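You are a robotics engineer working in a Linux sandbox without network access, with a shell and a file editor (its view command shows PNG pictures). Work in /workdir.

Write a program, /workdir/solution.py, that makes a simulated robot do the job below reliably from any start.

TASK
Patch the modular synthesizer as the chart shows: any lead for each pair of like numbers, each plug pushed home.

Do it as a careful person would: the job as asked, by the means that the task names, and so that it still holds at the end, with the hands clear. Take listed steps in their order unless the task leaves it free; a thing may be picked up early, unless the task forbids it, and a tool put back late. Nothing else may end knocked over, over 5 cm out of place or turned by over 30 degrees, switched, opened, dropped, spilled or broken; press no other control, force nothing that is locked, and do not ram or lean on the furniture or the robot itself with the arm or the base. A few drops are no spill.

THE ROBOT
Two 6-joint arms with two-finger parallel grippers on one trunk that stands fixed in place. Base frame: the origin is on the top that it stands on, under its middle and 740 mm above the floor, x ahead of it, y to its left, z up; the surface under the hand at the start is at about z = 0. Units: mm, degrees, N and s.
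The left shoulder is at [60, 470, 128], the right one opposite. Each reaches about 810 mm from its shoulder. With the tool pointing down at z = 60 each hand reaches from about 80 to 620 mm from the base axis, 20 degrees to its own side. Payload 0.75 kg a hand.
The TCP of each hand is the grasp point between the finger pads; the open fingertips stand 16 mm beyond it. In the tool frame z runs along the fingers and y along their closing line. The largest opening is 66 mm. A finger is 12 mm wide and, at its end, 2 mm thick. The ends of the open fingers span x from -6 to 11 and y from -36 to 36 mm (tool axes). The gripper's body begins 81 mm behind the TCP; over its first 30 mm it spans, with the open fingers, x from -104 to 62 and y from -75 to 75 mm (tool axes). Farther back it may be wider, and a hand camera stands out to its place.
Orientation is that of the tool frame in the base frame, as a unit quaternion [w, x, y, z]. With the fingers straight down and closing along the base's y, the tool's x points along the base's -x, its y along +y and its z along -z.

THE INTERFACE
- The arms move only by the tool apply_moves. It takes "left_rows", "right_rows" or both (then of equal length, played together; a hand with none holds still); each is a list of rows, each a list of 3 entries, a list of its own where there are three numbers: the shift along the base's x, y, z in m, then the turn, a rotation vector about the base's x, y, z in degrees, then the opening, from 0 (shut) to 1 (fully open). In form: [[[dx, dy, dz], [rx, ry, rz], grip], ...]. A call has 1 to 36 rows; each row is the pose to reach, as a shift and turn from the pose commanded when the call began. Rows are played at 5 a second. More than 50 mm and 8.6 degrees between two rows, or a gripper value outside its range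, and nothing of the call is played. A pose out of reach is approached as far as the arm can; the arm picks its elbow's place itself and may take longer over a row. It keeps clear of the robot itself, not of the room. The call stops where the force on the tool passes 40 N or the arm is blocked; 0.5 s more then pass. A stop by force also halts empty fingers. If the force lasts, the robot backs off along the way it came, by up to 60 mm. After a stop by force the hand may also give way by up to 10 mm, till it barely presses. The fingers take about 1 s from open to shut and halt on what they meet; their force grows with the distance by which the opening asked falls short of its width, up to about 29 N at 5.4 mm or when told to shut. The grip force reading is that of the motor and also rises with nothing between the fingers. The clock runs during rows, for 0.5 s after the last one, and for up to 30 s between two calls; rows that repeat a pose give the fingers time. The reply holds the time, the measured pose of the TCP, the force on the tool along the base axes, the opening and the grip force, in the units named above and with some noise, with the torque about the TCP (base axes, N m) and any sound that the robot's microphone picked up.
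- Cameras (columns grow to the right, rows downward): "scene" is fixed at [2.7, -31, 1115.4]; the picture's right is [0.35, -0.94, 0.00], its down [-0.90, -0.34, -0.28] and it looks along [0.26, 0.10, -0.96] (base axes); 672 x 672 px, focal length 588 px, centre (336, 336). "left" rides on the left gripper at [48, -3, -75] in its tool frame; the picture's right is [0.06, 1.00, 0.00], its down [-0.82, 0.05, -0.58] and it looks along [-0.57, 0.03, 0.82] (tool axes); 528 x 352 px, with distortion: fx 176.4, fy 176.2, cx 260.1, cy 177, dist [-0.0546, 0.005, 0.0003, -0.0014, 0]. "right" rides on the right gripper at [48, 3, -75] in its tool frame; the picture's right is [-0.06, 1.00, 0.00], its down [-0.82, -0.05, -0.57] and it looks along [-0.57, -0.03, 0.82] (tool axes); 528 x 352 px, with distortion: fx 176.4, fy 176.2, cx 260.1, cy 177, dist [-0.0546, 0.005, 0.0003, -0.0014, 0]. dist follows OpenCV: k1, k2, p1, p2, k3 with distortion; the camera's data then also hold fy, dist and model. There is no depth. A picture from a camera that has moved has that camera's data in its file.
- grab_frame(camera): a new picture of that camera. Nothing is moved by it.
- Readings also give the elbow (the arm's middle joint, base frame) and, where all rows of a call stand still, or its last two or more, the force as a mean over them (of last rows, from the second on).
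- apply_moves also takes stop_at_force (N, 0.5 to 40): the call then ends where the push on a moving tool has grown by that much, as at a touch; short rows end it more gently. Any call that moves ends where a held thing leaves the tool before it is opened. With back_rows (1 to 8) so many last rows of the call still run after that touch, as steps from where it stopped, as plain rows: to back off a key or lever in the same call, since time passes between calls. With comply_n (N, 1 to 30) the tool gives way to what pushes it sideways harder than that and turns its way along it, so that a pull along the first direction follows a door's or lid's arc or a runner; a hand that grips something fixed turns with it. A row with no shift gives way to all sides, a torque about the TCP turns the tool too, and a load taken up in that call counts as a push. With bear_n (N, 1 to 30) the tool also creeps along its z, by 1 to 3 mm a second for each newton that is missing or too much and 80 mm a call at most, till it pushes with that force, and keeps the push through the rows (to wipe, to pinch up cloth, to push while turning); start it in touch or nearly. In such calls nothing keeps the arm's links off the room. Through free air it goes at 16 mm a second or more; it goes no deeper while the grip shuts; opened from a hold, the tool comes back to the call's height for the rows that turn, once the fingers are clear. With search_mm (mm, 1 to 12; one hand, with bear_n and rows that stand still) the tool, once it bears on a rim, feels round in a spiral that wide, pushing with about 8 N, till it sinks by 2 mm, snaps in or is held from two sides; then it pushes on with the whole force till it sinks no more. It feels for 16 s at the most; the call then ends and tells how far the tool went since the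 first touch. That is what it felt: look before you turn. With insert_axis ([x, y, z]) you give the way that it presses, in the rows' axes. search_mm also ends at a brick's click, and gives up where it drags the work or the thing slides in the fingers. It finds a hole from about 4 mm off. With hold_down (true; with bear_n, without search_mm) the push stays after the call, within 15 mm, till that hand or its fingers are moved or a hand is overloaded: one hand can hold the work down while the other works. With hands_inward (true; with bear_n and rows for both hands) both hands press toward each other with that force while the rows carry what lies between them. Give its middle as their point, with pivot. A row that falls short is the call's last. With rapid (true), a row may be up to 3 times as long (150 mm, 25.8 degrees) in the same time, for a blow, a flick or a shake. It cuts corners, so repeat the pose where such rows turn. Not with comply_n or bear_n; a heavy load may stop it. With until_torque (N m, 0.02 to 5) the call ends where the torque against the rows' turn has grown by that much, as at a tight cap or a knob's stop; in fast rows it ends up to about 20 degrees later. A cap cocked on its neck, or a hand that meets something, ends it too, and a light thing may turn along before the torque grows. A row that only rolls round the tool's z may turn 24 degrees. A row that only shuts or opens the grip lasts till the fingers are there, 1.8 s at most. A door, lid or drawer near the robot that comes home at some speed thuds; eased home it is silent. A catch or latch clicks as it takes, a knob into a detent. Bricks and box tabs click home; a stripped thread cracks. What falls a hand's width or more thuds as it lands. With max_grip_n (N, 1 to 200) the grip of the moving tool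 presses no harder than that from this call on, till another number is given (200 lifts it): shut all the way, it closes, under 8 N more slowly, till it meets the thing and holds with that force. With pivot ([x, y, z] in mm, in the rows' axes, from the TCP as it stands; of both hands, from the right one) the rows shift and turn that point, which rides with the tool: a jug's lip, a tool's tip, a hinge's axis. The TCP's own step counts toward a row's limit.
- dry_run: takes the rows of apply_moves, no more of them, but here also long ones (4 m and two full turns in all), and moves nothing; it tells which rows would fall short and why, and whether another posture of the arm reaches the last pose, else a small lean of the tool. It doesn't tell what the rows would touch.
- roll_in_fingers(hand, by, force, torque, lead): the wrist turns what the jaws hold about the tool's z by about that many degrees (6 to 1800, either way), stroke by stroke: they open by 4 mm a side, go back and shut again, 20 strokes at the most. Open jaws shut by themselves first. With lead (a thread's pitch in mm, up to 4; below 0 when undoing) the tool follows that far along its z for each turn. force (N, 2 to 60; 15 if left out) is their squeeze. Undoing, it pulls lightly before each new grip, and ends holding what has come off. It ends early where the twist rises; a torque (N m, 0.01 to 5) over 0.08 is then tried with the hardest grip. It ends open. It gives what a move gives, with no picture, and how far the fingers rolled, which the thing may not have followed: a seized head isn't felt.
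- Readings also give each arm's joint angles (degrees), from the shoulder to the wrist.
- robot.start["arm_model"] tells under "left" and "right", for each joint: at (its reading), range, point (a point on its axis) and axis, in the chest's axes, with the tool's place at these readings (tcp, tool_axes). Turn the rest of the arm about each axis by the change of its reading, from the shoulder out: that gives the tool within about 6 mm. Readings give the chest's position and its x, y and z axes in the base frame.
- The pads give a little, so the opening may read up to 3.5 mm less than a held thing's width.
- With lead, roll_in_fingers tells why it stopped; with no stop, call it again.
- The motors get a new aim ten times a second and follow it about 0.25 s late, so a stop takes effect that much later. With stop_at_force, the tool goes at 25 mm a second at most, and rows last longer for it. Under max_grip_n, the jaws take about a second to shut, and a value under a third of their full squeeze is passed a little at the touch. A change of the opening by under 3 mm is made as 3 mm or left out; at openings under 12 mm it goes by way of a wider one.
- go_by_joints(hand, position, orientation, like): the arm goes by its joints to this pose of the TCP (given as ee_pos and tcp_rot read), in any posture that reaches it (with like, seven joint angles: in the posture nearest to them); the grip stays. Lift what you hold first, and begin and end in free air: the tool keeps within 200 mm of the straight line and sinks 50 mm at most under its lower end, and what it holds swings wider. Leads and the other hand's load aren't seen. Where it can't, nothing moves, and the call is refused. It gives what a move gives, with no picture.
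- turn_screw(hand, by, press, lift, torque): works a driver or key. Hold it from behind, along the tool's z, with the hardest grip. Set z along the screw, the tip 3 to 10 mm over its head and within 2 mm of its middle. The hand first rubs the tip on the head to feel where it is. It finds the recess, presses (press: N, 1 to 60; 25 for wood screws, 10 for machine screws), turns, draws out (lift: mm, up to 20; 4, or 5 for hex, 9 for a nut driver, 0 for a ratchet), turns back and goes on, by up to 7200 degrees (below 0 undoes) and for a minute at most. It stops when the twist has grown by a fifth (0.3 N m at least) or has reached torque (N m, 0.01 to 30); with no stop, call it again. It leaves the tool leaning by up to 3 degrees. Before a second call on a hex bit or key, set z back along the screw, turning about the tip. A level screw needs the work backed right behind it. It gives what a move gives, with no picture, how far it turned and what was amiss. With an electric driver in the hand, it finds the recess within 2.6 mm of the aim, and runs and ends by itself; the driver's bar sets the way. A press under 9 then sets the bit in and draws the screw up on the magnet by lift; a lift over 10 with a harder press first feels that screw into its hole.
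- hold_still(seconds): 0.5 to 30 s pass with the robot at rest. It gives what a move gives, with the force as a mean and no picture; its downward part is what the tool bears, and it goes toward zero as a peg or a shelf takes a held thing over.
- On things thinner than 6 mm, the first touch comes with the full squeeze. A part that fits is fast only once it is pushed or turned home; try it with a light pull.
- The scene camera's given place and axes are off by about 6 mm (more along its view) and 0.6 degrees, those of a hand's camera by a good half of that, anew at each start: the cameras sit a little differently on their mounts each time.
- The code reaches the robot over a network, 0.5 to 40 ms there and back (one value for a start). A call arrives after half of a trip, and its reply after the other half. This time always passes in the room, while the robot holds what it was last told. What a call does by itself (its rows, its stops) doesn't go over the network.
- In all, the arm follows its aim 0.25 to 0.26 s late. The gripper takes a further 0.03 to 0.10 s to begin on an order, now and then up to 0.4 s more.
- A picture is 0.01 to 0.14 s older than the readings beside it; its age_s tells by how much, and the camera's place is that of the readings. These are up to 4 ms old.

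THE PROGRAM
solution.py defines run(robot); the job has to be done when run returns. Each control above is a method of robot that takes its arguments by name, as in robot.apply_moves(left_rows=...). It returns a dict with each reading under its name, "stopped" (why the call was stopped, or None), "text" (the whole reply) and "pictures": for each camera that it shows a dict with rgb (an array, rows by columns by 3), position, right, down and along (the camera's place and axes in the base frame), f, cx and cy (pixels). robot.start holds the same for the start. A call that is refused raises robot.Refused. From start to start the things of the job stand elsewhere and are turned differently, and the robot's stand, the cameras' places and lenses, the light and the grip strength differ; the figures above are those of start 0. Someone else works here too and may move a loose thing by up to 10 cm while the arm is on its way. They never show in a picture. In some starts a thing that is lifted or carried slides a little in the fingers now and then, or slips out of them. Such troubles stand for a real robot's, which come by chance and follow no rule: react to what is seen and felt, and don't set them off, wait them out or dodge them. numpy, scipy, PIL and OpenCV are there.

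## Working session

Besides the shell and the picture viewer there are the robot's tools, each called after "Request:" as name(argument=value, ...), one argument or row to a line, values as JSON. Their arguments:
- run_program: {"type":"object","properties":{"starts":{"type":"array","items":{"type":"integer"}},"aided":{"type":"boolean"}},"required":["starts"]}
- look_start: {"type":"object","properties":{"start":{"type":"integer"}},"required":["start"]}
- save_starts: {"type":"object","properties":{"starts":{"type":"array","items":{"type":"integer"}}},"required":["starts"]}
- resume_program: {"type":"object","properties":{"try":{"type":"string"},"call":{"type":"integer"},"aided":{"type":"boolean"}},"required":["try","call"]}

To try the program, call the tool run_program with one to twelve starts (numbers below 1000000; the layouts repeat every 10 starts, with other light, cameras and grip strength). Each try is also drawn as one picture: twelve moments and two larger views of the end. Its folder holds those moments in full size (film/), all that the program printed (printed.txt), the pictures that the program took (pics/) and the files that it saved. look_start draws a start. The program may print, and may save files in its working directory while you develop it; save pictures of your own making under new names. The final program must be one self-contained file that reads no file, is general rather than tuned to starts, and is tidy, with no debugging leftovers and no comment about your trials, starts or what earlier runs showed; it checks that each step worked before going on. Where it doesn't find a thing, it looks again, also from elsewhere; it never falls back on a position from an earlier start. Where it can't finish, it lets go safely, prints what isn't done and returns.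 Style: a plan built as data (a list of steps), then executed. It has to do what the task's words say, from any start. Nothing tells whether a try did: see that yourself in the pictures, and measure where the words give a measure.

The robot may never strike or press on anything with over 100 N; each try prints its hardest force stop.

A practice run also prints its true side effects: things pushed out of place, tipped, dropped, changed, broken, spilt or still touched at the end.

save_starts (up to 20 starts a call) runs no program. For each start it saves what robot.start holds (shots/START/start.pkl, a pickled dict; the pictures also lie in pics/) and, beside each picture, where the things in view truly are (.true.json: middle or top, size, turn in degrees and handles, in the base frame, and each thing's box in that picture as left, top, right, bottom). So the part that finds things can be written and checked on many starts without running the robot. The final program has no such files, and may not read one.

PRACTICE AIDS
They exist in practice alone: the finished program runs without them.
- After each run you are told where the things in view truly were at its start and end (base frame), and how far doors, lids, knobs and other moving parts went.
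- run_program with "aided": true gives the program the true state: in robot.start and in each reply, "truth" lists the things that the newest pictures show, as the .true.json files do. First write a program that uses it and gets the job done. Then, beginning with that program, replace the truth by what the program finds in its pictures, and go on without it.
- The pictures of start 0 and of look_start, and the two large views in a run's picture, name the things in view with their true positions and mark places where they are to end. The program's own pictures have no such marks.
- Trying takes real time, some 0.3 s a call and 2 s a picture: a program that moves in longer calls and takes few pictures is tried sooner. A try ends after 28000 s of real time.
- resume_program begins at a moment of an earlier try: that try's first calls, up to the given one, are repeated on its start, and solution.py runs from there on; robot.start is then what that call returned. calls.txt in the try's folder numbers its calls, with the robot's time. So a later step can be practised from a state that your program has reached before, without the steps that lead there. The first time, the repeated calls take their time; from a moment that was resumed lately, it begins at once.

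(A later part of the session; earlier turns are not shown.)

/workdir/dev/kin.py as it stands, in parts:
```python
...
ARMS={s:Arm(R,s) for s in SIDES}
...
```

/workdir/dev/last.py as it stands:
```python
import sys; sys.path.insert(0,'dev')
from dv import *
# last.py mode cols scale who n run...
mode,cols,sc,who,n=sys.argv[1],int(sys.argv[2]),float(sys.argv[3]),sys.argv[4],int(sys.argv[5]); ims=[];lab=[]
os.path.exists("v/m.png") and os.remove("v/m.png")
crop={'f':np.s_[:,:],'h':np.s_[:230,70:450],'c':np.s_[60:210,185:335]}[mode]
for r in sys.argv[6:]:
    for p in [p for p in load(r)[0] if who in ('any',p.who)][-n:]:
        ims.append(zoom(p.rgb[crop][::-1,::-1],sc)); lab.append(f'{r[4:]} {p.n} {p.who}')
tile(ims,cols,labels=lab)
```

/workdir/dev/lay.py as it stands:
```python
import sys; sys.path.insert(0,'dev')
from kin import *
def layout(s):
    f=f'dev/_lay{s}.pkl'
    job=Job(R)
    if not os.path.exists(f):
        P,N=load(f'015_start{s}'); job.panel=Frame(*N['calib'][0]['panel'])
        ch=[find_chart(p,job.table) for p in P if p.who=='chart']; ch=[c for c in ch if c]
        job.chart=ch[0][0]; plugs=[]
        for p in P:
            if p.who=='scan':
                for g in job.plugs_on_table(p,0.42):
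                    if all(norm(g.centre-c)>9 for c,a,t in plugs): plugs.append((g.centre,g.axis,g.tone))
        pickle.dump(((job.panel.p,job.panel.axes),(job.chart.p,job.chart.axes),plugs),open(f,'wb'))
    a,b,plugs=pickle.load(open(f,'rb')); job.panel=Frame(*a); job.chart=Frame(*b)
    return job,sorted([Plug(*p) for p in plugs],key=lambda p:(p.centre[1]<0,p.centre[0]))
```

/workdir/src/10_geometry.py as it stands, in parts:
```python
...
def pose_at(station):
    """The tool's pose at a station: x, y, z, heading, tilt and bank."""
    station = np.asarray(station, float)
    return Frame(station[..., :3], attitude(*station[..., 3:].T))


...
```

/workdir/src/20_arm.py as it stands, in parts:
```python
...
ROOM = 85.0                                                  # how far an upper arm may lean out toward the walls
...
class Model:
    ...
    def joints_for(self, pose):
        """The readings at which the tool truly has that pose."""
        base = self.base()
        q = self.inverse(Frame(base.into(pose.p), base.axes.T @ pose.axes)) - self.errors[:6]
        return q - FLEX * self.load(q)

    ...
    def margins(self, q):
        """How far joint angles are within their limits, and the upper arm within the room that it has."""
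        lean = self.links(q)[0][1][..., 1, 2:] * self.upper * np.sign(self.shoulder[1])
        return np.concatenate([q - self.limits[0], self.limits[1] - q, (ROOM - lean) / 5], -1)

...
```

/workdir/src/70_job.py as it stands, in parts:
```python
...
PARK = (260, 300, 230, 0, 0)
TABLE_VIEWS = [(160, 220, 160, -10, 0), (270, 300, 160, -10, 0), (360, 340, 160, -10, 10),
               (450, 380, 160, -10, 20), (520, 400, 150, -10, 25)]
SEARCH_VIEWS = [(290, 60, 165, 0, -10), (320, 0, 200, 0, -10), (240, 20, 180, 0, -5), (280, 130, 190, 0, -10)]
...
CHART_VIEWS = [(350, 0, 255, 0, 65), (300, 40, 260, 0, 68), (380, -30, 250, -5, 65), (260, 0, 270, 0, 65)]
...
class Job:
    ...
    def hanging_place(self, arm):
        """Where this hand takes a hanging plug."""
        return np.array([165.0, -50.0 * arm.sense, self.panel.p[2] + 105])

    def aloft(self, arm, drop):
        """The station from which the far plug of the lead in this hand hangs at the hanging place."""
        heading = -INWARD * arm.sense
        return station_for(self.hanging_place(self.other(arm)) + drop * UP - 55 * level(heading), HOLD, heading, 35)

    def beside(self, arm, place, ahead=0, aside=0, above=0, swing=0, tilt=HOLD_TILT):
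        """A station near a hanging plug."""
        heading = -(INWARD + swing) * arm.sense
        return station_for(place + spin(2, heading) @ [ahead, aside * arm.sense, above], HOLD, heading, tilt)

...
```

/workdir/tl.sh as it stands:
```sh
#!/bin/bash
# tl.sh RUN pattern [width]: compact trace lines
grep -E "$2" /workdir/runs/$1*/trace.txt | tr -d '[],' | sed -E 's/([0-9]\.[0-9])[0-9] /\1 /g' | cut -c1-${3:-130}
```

View /workdir/start0/pics/000_scene.png

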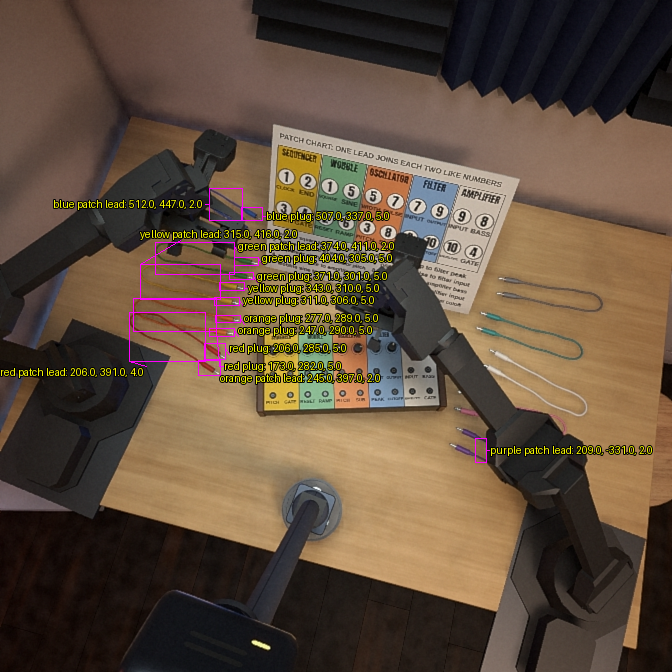

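```bash
cd /workdir && ./tl.sh 034_start0 'hanging|hangs|servo|SETBACK|hold' 150 | tail -22; echo; ./tl.sh 034_start6 'hanging|hangs|servo|SETBACK' 150 | tail -22; python3 dev/last.py h 3 1.3 see 3 034_start0 034_start6
```

```text
hanging 0.7 0.8 1.6 -1.1 -2.01
servo -1.1 0.6 0.9 2.0 
hanging 0.6 0.7 3.1 17.4 7.55
hanging 0.7 0.8 2.1 -3.1 -2.31
hangs -3.1 2.7 1.5 0.4 -2.6 1.5 
hanging 0.6 0.7 -0.5 1.7 -0.66
servo -0.1 1.0 -0.5 1.9 
hanging 0.5 0.6 3.0 14.4 3.11
hanging 0.6 0.8 1.9 -2.7 -2.73
hangs -2.9 3.2 -0.8 1.3 -3.2 0.1 
hanging 0.6 0.7 1.3 -2.2 -0.66
servo -1.3 -0.5 0.5 0.1 
  #549 pic 111 left take_hanging
hold 0.5 -1.4 0.1 0.6 -0.2 0.1 -0.1 51.9 -0.0 8.9 
hold 0.3 -4.4 0.4 4.0 0.3 -0.0 0.1 52.2 -0.0 9.1 
hold 0.3 -1.7 0.2 0.5 -0.2 0.0 -0.0 51.9 0.0 8.7 
hold 0.1 -6.3 0.5 3.1 -1.6 0.5 -0.5 51.8 -0.0 8.7 
hanging 0.3 0.5 3.7 20.9 4.62
hanging 0.4 0.4 -22.9 28.6 40.95
hangs -7.2 28.1 25.3 -2.4 -0.0 21.6 
hanging 0.2 0.3 15.7 -35.0 -33.54
SETBACK no plug is seen hanging

hanging 0.7 0.7 -2.9 -0.9 -1.04
hangs -4.7 -4.0 0.1 -0.1 1.8 0.5 T red 4 -1 -2 z150 tilt 2/2
hanging 0.7 0.7 0.6 1.4 -0.64
servo 0.4 -0.6 -0.6 0.5 T red 4 -1 -2 z150 tilt 2/2
  #79 pic 31 right take_hanging
hanging 0.6 0.6 1.6 -12.7 6.2
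hanging 0.5 0.5 -2.9 10.7 -3.15
hangs -4.4 8.1 -1.8 1.6 2.7 0.7 T ora 2 1 -2 z148 tilt 4/3
hanging 0.7 0.8 8.1 -2.6 0.12
servo -2.1 -1.3 -0.1 3.9 T ora 10 0 -3 z149 tilt 2/2
hanging 0.7 0.7 17.0 8.1 -5.13
hanging 0.5 0.5 -13.0 12.1 -1.68
hangs 5.9 61.0 -18.1 9.9 6.8 7.2 
hanging 0.4 0.4 -18.4 -28.2 11.11
hanging 0.6 0.6 31.3 -4.4 12.46
hangs -4.1 -26.8 4.4 -5.9 -1.2 1.1 
hanging 0.7 0.7 13.4 -0.5 -2.11
hanging 0.6 0.7 3.0 20.2 -4.83
hangs 6.2 28.7 -10.4 7.8 3.1 3.5 
hanging 0.7 0.8 -0.4 -19.8 7.14
servo 0.2 -0.6 -1.2 6.8 T ora 1 -10 1 z147 tilt 2/6
SETBACK the hanging plug was not caught
```

View /workdir/v/m.png

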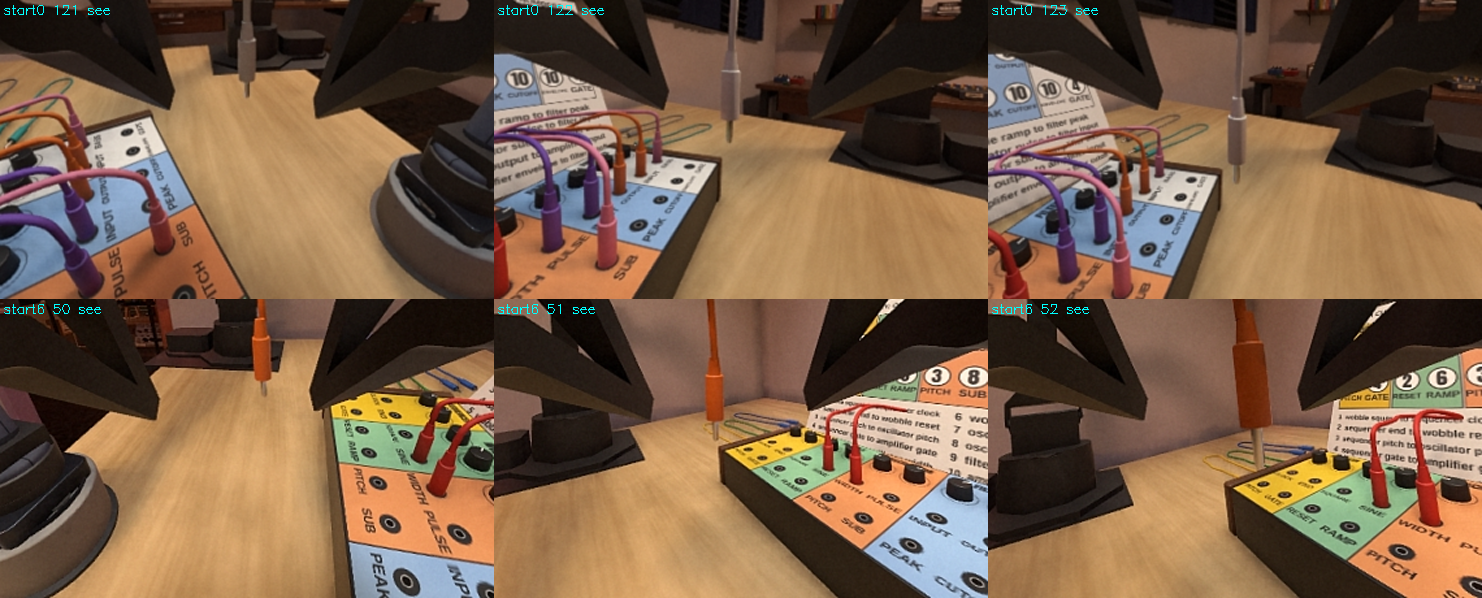

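```bash
cd /workdir && ./tl.sh 034_start0 '^(patch|hold|jack|peck|push|seated)' 120 | sed -n 1,200p | awk '/^patch 5 6|^patch 6 5/{f=1} f{print; n++} n>48{exit}'; ./tl.sh 034_start6 '^(patch|hold|jack|peck|push|seated)' 140 | tail -22
```

```text
patch 6 5 22.4 27.4 17.4 1.45
hold 0.3 -4.2 0.4 4.0 0.0 0.0 0.0 52.3 0.0 8.7 
jack 0.3 -0.0 0.0
peck 0.0 0.0 -0.2 0.4 -4.5 -1.0 -1.8 4.3
push 12 -1.2 0.3 -7.7 -0.8 -0.0 13.2 None 
push 20 -1.2 0.3 -7.7 1.2 0.3 22.0 None 
push 26 -1.1 0.3 -7.9 -0.0 -0.3 28.6 None 
push 30 -3.7 -0.2 -20.5 3.6 7.4 25.0 None 
push 33 -3.3 0.0 -20.5 -2.4 -4.2 35.8 None 
push 35 -3.3 0.1 -20.6 0.5 -0.1 38.3 None 
push 35 -3.3 0.1 -20.6 0.4 -0.2 38.1 None 
seated 6 0.6 -0.3 0.6 14.5 
hold 0.5 -0.3 0.1 0.6 0.4 0.1 0.1 52.2 -0.0 9.1 
jack -0.2 -0.3 0.0
peck 0.0 0.0 -0.2 -0.0 -4.7 -2.3 3.6 4.8
push 12 -0.7 0.4 -9.6 0.5 -0.7 10.6 None 
push 20 -0.7 0.2 -14.6 -1.0 0.5 19.8 snap 
seated 5 0.7 0.1 -0.4 12.3 
hold 0.1 -3.5 0.1 4.2 0.5 0.0 0.2 52.1 -0.0 8.7 T ora -1 -2 -1 z145 tilt 51/51
hold 0.6 1.6 0.5 0.4 -0.2 0.6 -0.0 52.4 0.0 9.9 T ora 1 -1 -2 z148 tilt 3/4
patch 8 7 22.4 27.4 13.4 1.45
hold 0.5 1.9 0.5 0.4 0.2 -0.0 0.0 52.4 -0.0 9.1 T ora 1 0 -3 z87 tilt 2/0
jack 0.1 0.0 0.0
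peck 0.0 0.0 0.3 -0.2 -4.8 -0.5 -1.8 5.1
push 12 -0.8 -0.4 -8.7 1.7 3.7 9.0 None T ora 2 0 -3 z66 tilt 3/4
push 20 -0.7 -0.4 -10.9 -1.1 -1.7 21.3 None T ora 2 -1 -1 z65 tilt 3/4
push 26 -1.6 -0.8 -16.1 0.4 2.2 24.6 snap T ora 1 0 0 z61 tilt 2/4
seated 8 0.6 -0.3 0.7 12.6 T ora 1 -1 -2 z61 tilt 2/1
hold 0.5 -4.0 0.1 4.0 -0.4 0.1 -0.1 52.1 -0.0 9.1 T ora -1 -1 -2 z91 tilt 2/0
jack -0.3 -0.3 0.0
peck 0.0 0.0 -0.8 -1.3 -0.6 -0.5 1.9 7.8
peck 1.5 0.0 0.5 -1.5 -0.1 -2.5 8.1 4.5
peck 0.5 0.5 -0.2 -0.4 -0.5 -0.8 -4.6 6.2
peck 2.0 0.0 2.5 0.0 -4.4 -1.0 -2.4 4.4
push 12 2.4 0.3 -9.8 -0.0 1.3 10.2 None T ora 0 -1 -3 z65 tilt 3/3
push 20 2.4 0.5 -15.0 -1.7 0.9 20.4 snap T ora 0 -1 -1 z61 tilt 2/3
seated 7 0.7 0.1 -0.4 13.0 T ora 1 0 -2 z61 tilt 1/2
hold 0.0 -3.9 0.1 4.1 0.1 0.1 0.0 52.1 0.0 8.7 T yel -1 -2 -1 z139 tilt 53/53
hold 0.7 2.1 0.5 0.4 0.1 0.6 0.0 52.1 0.0 9.7 T yel 0 -1 -3 z150 tilt 2/2
patch 0 2 22.4 17.4 27.4 39.45
hold 0.3 -4.0 0.0 4.1 -0.1 -0.1 -0.0 52.1 0.0 8.7 T yel -1 -1 -3 z87 tilt 1/0
jack -0.5 -0.3 0.0
peck 0.0 0.0 1.1 0.3 -4.7 -0.7 0.4 5.1
push 12 -0.0 0.4 -8.7 2.4 -3.6 7.0 None T yel -1 -1 -2 z67 tilt 2/2
push 20 -0.3 0.4 -11.6 0.0 0.3 19.6 None T yel 0 -1 -1 z65 tilt 3/2
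push 26 0.1 0.6 -15.7 2.1 -1.4 21.7 snap T yel -1 -1 -1 z61 tilt 2/3
seated 0 0.4 0.1 -0.5 12.1 T yel -1 -1 -2 z61 tilt 2/1
hold 0.4 2.7 0.5 0.6 0.5 -0.1 0.1 52.1 0.0 9.1 T yel 1 -1 -2 z87 tilt 2/0
jack -0.1 0.4 0.0
hold 0.0 -3.9 0.0 4.1 0.0 -0.0 0.0 52.9 -0.0 8.7 T red 4 -3 -1 z142 tilt 54/53
hold 0.6 0.3 0.3 -0.5 0.0 0.3 0.0 52.0 0.0 9.1 T red 4 -2 -2 z150 tilt 2/3
patch 3 4 -1.9 -6.9 3.0 19.09
hold 0.5 -3.8 -0.2 4.1 0.1 -0.1 0.0 52.9 0.0 8.7 T red 4 -4 -1 z84 tilt 2/1
jack -0.3 0.4 0.0
peck 0.0 0.0 1.1 0.3 -5.1 0.1 2.4 3.9
push 12 0.3 0.1 -9.3 1.4 -2.2 7.4 None T red 2 -3 -2 z63 tilt 3/3
push 20 0.1 0.5 -13.9 2.5 -3.0 16.5 None T red 4 -4 -1 z59 tilt 2/3
push 26 0.1 0.3 -15.7 -2.3 2.0 26.2 snap T red 4 -4 0 z58 tilt 2/3
seated 3 0.8 -0.0 -0.3 12.8 T red 4 -4 -2 z58 tilt 1/1
hold 0.5 0.7 0.2 -0.4 0.4 -0.0 0.1 52.0 0.0 9.1 T red 4 -4 -2 z84 tilt 0/1
jack 0.3 -0.0 0.0
peck 0.0 0.0 0.1 0.8 -1.4 -1.7 -9.0 6.3
peck 2.5 0.0 2.4 0.2 -0.5 -1.8 -2.4 8.1
peck 0.5 -0.5 -0.8 0.3 -4.5 -0.7 -1.7 5.0
push 12 -0.9 0.3 -10.0 0.6 2.7 13.3 None T red 5 -4 -2 z62 tilt 2/1
push 20 -0.9 0.0 -14.4 0.2 -0.1 22.3 snap T red 5 -4 -2 z58 tilt 1/1
seated 4 0.6 0.0 -0.2 11.2 T red 3 -3 0 z58 tilt 1/1
hold 0.0 -4.7 0.0 3.9 -0.5 0.0 -0.2 51.6 0.0 8.7 T ora 5 -3 -1 z140 tilt 52/52
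```

```bash
cd /workdir && cat dev/kin.py; ls runs/034_start0; cat shots/0/pics/*scene.true.json 2>/dev/null | head -c 1500; ls shots/0 shots/0/pics 2>/dev/null
```

```text
import sys; sys.path.insert(0,'dev')
from dv import *
class R: start=pickle.load(open('shots/0/start.pkl','rb'))
ARMS={s:Arm(R,s) for s in SIDES}
def why(stations,side='left',full=False):
    a=ARMS[side]; m=a.model; stations=[np.r_[s,[0]*(6-len(s))] for s in stations]; counts=row_counts(stations)
    pts=np.vstack([stations[0]]+[np.linspace(x,y,n+1)[1:] for x,y,n in zip(stations,stations[1:],counts)])
    q=m.joints_for(pose_at(pts)); lean=m.links(q)[0][1][:,1,2]*m.upper*a.sense
    bad=~((q>m.limits[0])&(q<m.limits[1])).all(1)|(lean>ROOM)
    for p,x,l in list(zip(pts[bad|full],q[bad|full],lean[bad|full]))[::2]: print(p.round(),x.round(),l.round())
    print('rows',len(q),'min',np.nanmin(q,0).round(),'max',np.nanmax(q,0).round(),'lean',np.nanmax(lean).round(),'step',np.nanmax(np.abs(np.diff(q,axis=0))).round())
calls.txt
film
film.png
log.pkl
pics
printed.txt
solution.py
trace.txt
{"time_s": 0.0, "things": [{"name": "red patch lead", "centre": [206.0, 391.0, 4.0], "corners": [[219.0, 464.0, 5.0], [199.0, 465.0, 3.0], [177.0, 305.0, 5.0], [212.0, 308.0, 5.0]], "top_z": 7.0, "box": [129, 312, 205, 361]}, {"name": "red plug", "centre": [173.0, 282.0, 5.0], "size": [10.0, 10.0, 50.0], "yaw": 168.0, "tilt": 90, "foot_top_z": [-1.0, 11.0], "box": [198, 360, 220, 375]}, {"name": "red plug", "centre": [206.0, 285.0, 5.0], "size": [10.0, 10.0, 50.0], "yaw": 167.0, "tilt": 90, "foot_top_z": [-1.0, 11.0], "box": [204, 343, 225, 359]}, {"name": "orange patch lead", "centre": [245.0, 397.0, 2.0], "corners": [[274.0, 312.0, 5.0], [248.0, 472.0, 2.0], [227.0, 470.0, 2.0], [243.0, 312.0, 5.0]], "top_z": 5.0, "box":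 [133, 298, 216, 331]}, {"name": "orange plug", "centre": [247.0, 290.0, 5.0], "size": [10.0, 10.0, 50.0], "yaw": 39.0, "tilt": 90, "foot_top_z": [0.0, 10.0], "box": [209, 328, 234, 336]}, {"name": "orange plug", "centre": [277.0, 289.0, 5.0], "size": [10.0, 10.0, 50.0], "yaw": -178.0, "tilt": 90, "foot_top_z": [0.0, 10.0], "box": [215, 315, 240, 322]}, {"name": "yellow patch lead", "centre": [315.0, 416.0, 2.0], "corners": [[321.0, 490.0, 2.0], [296.0, 489.0, 2.0], [308.0, 329.0, 5.0], [341.0, 333.0, 5.0]], "top_z": 5.0, "box": [140, 264, 220, 299]}, {"name": "yellow plug", "centre": [311.0, 306.0, 5.0], "size": [10.0, 10.0, 50.0], "yaw": 21.0, "tilt": 90, "foot_top_z": [0.0, 10.0], "box": [214, 297, 239, 305]}, {"name": "yellow plug", "centre": [343.0, 310shots/0:
pics
start.pkl

shots/0/pics:
000_left.json
000_left.png
000_left.true.json
000_right.json
000_right.png
000_right.true.json
000_scene.json
000_scene.png
000_scene.true.json
```

```bash
cd /workdir && awk '/^patch 6 5/{f=1} f{print; n++} n>42{exit}' runs/034_start0/trace.txt | tr -d '[],' | cut -c1-170 | grep -v '^aim' | tail -32
```

```text
  #159 play right t=210.9 at 263.0 -24.6 92.0 28.1 52.1 -1.5 F 0.8 0.2 1.8 w 8.7 -0.01 0.63 0.01 0.3 -0.01 -0.4
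  #160 play right t=211.8 at 263.2 -25.3 88.9 28.0 51.8 -1.8 F -0.5 -0.5 0.6 w 8.7 0.03 0.44 -0.0 -0.1 -0.09 0.0
  #161 play right t=212.7 at 262.7 -24.5 89.2 28.3 51.9 -1.7 F 0.0 0.8 1.4 w 8.7 -0.03 0.82 -0.02 0.19 0.23 0.0
  #162 play right t=213.7 at 263.3 -24.7 88.7 28.3 52.0 -1.9 F 0.9 -0.4 3.1 w 8.7 0.03 0.68 0.03 0.11 -0.13 0.0
  #163 play right t=214.6 at 262.7 -25.1 86.0 28.4 51.7 -2.3 F 0.5 -2.7 1.7 w 8.7 -0.06 0.53 -0.05 -0.11 -0.0 0.2
  #164 play right t=215.5 at 262.7 -25.1 85.5 28.4 51.7 -2.3 F -1.0 -1.8 4.3 w 8.7 -0.0 0.73 0.01 0.0 -0.01 0.0
peck 0.0 0.0 -0.26 0.45 -4.58 -1.0 -1.8 4.3
  #165 pic 47 right feel_for_jack
  #166 play right t=216.9 at 261.9 -25.5 82.4 28.3 51.4 -2.4 F -0.8 -0.09 13.25 w 8.7 -0.07 1.3 0.98 1.12 -0.32 -0.2
push 12 -1.26 0.36 -7.71 -0.8 -0.09 13.25 None 
  #167 play right t=218.2 at 262.0 -25.5 82.3 28.3 51.5 -2.4 F 1.21 0.38 22.03 w 8.7 0.13 2.66 1.9 1.56 -0.66 0.47
push 20 -1.2 0.35 -7.78 1.21 0.38 22.03 None 
  #168 play right t=219.5 at 262.0 -25.6 82.1 28.2 51.6 -2.2 F -0.02 -0.34 28.6 w 8.7 -0.02 3.48 2.27 2.38 -0.72 -0.01
push 26 -1.15 0.39 -7.95 -0.02 -0.34 28.6 None 
  #169 play right t=220.8 at 260.5 -26.6 69.7 28.3 50.4 -2.8 F 3.6 7.47 25.02 w 9.1 -0.06 2.7 2.52 2.54 -0.43 -0.16
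push 30 -3.71 -0.25 -20.53 3.6 7.47 25.02 None 
  #170 play right t=222.2 at 260.4 -26.9 69.5 27.9 51.3 -1.9 F -2.46 -4.22 35.85 w 9.1 -0.06 4.34 2.62 1.97 -1.23 0.22
push 33 -3.39 0.08 -20.59 -2.46 -4.22 35.85 None 
  #171 play right t=223.5 at 260.3 -26.9 69.4 27.9 51.4 -1.8 F 0.54 -0.17 38.36 w 9.1 0.01 4.64 2.95 2.66 -1.23 -0.13
push 35 -3.37 0.18 -20.66 0.54 -0.17 38.36 None 
  #172 play right t=224.8 at 260.3 -26.9 69.4 27.9 51.4 -1.8 F 0.45 -0.27 38.15 w 9.1 -0.07 4.65 2.96 2.64 -1.2 -0.11
push 35 -3.37 0.18 -20.66 0.45 -0.27 38.15 None 
  #173 play right t=225.9 at 260.4 -26.9 69.6 27.8 51.4 -1.8 F 0.2 0.3 2.2 w 9.1 0.0 0.01 0.02 -0.02 -0.03 -0.0
  #174 play right t=227.1 at 260.4 -26.5 69.8 27.8 51.6 -1.7 F -0.1 -1.0 1.9 w 22.0 -0.01 -0.02 0.01 0.2 0.01 -0.3
  #175 play right t=228.0 at 236.4 -38.4 84.4 27.8 50.9 -1.9 F 1.1 4.0 -2.7 w 22.0 0.03 -1.15 0.39 -0.29 0.2 -0.33
  #176 pic 48 right plug_in
seated 6 0.66 -0.33 0.64 14.53 
  #177 play right t=229.3 at 235.9 -38.6 177.8 28.2 51.0 -1.9 F -0.2 -0.1 -2.8 w 22.0 0.18 -0.14 -0.33 -0.19 0.09 0.54
  #178 play right t=232.2 at 261.5 -300.6 228.0 -0.2 0.4 -0.3 F 2.7 1.4 0.8 w 65.9 -0.26 -0.64 0.1 0.61 0.61 -0.57
  #179 play left t=233.7 at 252.5 6.9 151.1 17.2 52.0 -0.2 F -1.7 7.0 -0.4 w 9.1 -0.39 0.97 -0.9 -0.06 0.38 -0.47
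  #180 play left t=235.1 at 256.1 6.4 103.0 17.8 52.2 -0.2 F -0.26 -0.42 1.3 w 9.1 0.01 0.44 0.82 -0.17 -0.23 0.21
  #181 pic 49 left plug_in
```

```bash
cd /workdir && python3 dev/dv.py 034_start0 f 3 0.9 46 47 48 49 50 51; cat runs/034_start0/calls.txt | sed -n 160,176p | cut -c1-150; ls runs/034_start0/film
```

```text
160 211.8 s apply_moves
161 212.7 s apply_moves
162 213.7 s apply_moves
163 214.6 s apply_moves
164 215.5 s apply_moves
165 215.5 s grab_frame
166 216.9 s apply_moves
167 218.2 s apply_moves
168 219.5 s apply_moves
169 220.8 s apply_moves
170 222.2 s apply_moves
171 223.5 s apply_moves
172 224.8 s apply_moves
173 225.9 s apply_moves
174 227.1 s apply_moves
175 228.0 s apply_moves
176 228.0 s grab_frame
00_0s.png
01_36s.png
02_77s.png
03_115s.png
04_160s.png
05_216s.png
06_283s.png
07_390s.png
08_508s.png
09_594s.png
10_664s.png
11_752s.png
```

View /workdir/v/m.png

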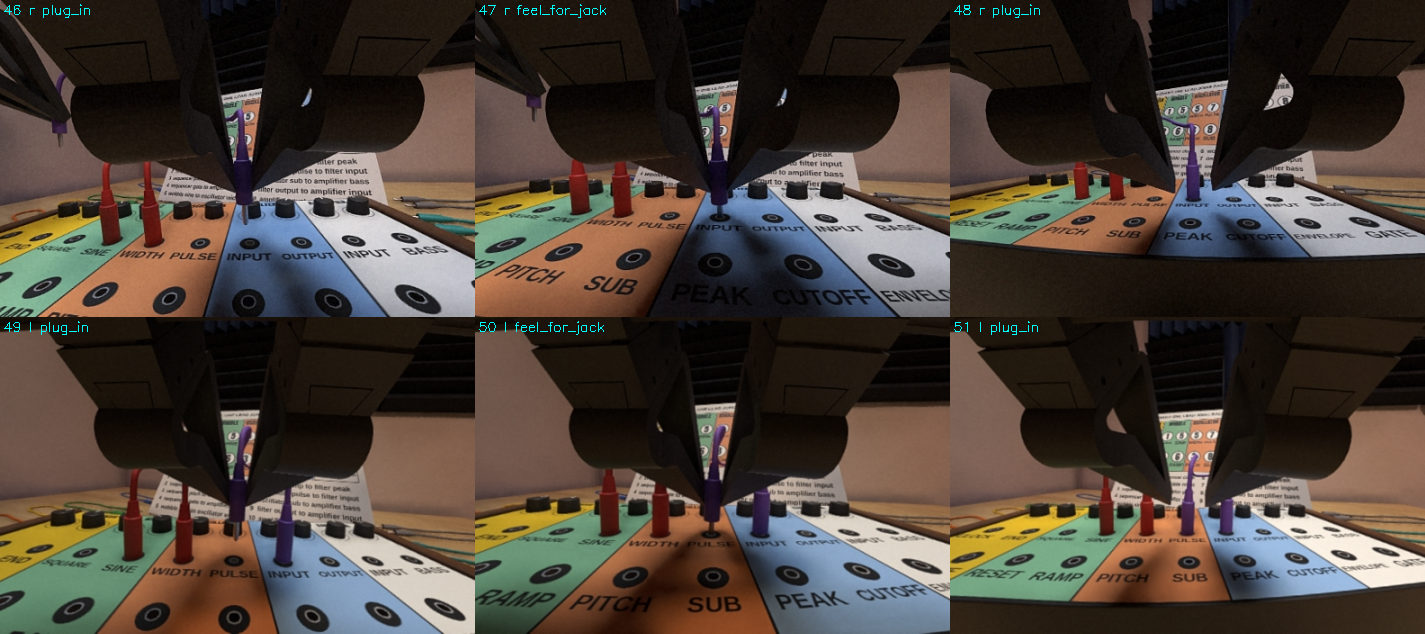

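```bash
cd /workdir && cat > dev/t40.py <<'E'
import sys; sys.path.insert(0,'dev')
from lay import *
a=ARMS['left']; m=a.model
print(m.limits)
def mg(s):
    s=np.r_[s,[0]*(6-len(s))]; q=m.joints_for(pose_at(s)); g=m.margins(q); print(s.round(),q.round(),'margin',g[:12].min().round(),'lean',(ROOM-5*g[12]).round())
job,_=layout(0); a=job.arms['left']
for s in [PARK,*TABLE_VIEWS,*SEARCH_VIEWS,*CHART_VIEWS,(270,250,380,-50,0),(290,250,380,-40,10),(300,260,400,-30,15),(330,280,400,-30,15),(185,165,460,-60,28),(210,160,460,-55,30),job.aloft(a,300),(230,170,230,-30,15),(170,80,220,-55,35),(170,90,315,-50,42)]: mg(s)
print('hang views')
pl=job.hanging_place(a)
for v in [(-60,0,60),(15,55,30),(-40,0,60),(-40,70,60),(-40,-70,60),(-40,0,0)]: mg(job.beside(a,pl,*v))
print('inspect')
for x in (180,240,300):
  for y in (-25,65,155):
    for h in (-35,-50): mg((x,y,200,h,52))
E
python3 dev/t40.py
```

```text
[[-171.   -100.     29.23 -171.      9.   -171.  ]
 [ 171.     66.    174.    171.    122.    171.  ]]
[260 300 230   0   0   0] [ 40. -18. 109.  -0.  90.  40.] margin 32.0 lean 62.0
[160 220 160 -10   0   0] [ 68. -15. 120.  -0.  76.  58.] margin 46.0 lean 75.0
[270 300 160 -10   0   0] [ 39. -15. 119.  -0.  76.  29.] margin 46.0 lean 50.0
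[360 340 160 -10  10   0] [ 25. -11. 116.  -3.  65.  16.] margin 56.0 lean 24.0
[450 380 160 -10  20   0] [ 14.  -3. 109.  -2.  54.   4.] margin 45.0 lean 4.0
[520 400 150 -10  25   0] [  8.   7. 101.   1.  48.  -2.] margin 39.0 lean -5.0
[290  60 165   0 -10   0] [57. 27. 65.  8. 94. 57.] margin 28.0 lean -115.0
[320   0 200   0 -10   0] [58. nan nan nan nan nan] margin nan lean nan
[240  20 180   0  -5   0] [66. 27. 60.  5. 94. 67.] margin 28.0 lean -129.0
[280 130 190   0 -10   0] [53. 13. 81.  8. 92. 53.] margin 30.0 lean -54.0
[350   0 255   0  65   0] [ 77.  26.  71. -66.  76.  90.] margin 40.0 lean -129.0
[300  40 260   0  68   0] [ 83.  16.  87. -70.  79.  99.] margin 43.0 lean -84.0
[380 -30 250  -5  65   0] [ 74.  31.  63. -65.  69.  85.] margin 34.0 lean -150.0
[260   0 270   0  65   0] [ 88.  23.  72. -65.  86.  94.] margin 36.0 lean -118.0
[270 250 380 -50   0   0] [ 46.  -3.  63.   0. 120.  -4.] margin 2.0 lean 12.0
[290 250 380 -40  10   0] [ 44.  -8.  69.  -1. 109.   4.] margin 13.0 lean 28.0
[300 260 400 -30  15   0] [ 43.  -9.  67.  -4. 107.  12.] margin 15.0 lean 32.0
[330 280 400 -30  15   0] [ 36.  -7.  64.  -2. 107.   5.] margin 15.0 lean 21.0
[185 165 460 -60  28   0] [ 71.  -8.  56.  -5. 105.   8.] margin 17.0 lean 42.0
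[210 160 460 -55  30   0] [ 68.  -7.  55.  -7. 102.  10.] margin 20.0 lean 35.0
[137.  99. 465. -60.  35.   0.] [ 86.  -2.  51. -15.  99.  19.] margin 22.0 lean 13.0
[230 170 230 -30  15   0] [ 65. -11. 103.  -9.  76.  37.] margin 46.0 lean 53.0
[170  80 220 -55  35   0] [ 81. -11. 110. -19.  50.  35.] margin 41.0 lean 56.0
[170  90 315 -50  42   0] [ 85. -15.  99. -26.  62.  40.] margin 53.0 lean 79.0
hang views
[133.   5. 224. -60.  52.   0.] [ 91.  -4. 110. -45.  35.  60.] margin 26.0 lean 20.0
[218. -32. 194. -60.  52.   0.] [ 78.   6. 104. -37.  24.  45.] margin 15.0 lean -32.0
[143. -12. 224. -60.  52.   0.] [ 89.  -1. 106. -43.  34.  57.] margin 25.0 lean 3.0
[204.  23. 224. -60.  52.   0.] [ 78.  -6. 112. -33.  27.  42.] margin 18.0 lean 30.0
[ 82. -47. 224. -60.  52.   0.] [ 98.   6.  98. -47.  42.  65.] margin 33.0 lean -34.0
[143. -12. 164. -60.  52.   0.] [ 89.   4. 114. -59.  27.  75.] margin 18.0 lean -19.0
inspect
[180 -25 200 -35  52   0] [ 91.  11.  96. -55.  53.  83.] margin 44.0 lean -60.0
[180 -25 200 -50  52   0] [ 87.   6. 103. -51.  37.  70.] margin 28.0 lean -32.0
[180  65 200 -35  52   0] [ 92.  -5. 116. -58.  51.  88.] margin 42.0 lean 25.0
[180  65 200 -50  52   0] [ 86. -10. 122. -54.  35.  73.] margin 26.0 lean 54.0
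[180 155 200 -35  52   0] [ 92. -22. 133. -57.  52.  88.] margin 41.0 lean 114.0
[180 155 200 -50  52   0] [ 84. -28. 137. -50.  35.  67.] margin 26.0 lean 143.0
[240 -25 200 -35  52   0] [ 83.  12.  95. -53.  47.  77.] margin 38.0 lean -62.0
[240 -25 200 -50  52   0] [ 78.   7. 101. -45.  31.  59.] margin 22.0 lean -38.0
[240  65 200 -35  52   0] [ 81.  -4. 115. -56.  43.  80.] margin 34.0 lean 21.0
[240  65 200 -50  52   0] [ 75.  -8. 120. -47.  27.  59.] margin 18.0 lean 42.0
[240 155 200 -35  52   0] [ 77. -21. 132. -55.  40.  77.] margin 31.0 lean 105.0
[240 155 200 -50  52   0] [ 68. -25. 135. -37.  24.  46.] margin 15.0 lean 120.0
[300 -25 200 -35  52   0] [ 75.  14.  92. -50.  41.  68.] margin 32.0 lean -71.0
[300 -25 200 -50  52   0] [ 70.  10.  97. -36.  27.  45.] margin 18.0 lean -51.0
[300  65 200 -35  52   0] [ 71.  -1. 112. -53.  35.  71.] margin 26.0 lean 7.0
[300  65 200 -50  52   0] [ 64.  -4. 116. -33.  21.  40.] margin 12.0 lean 21.0
[300 155 200 -35  52   0] [ 64. -17. 128. -50.  30.  64.] margin 21.0 lean 79.0
[300 155 200 -50  52   0] [ 54. -19. 130. -12.  17.  14.] margin 8.0 lean 81.0
```

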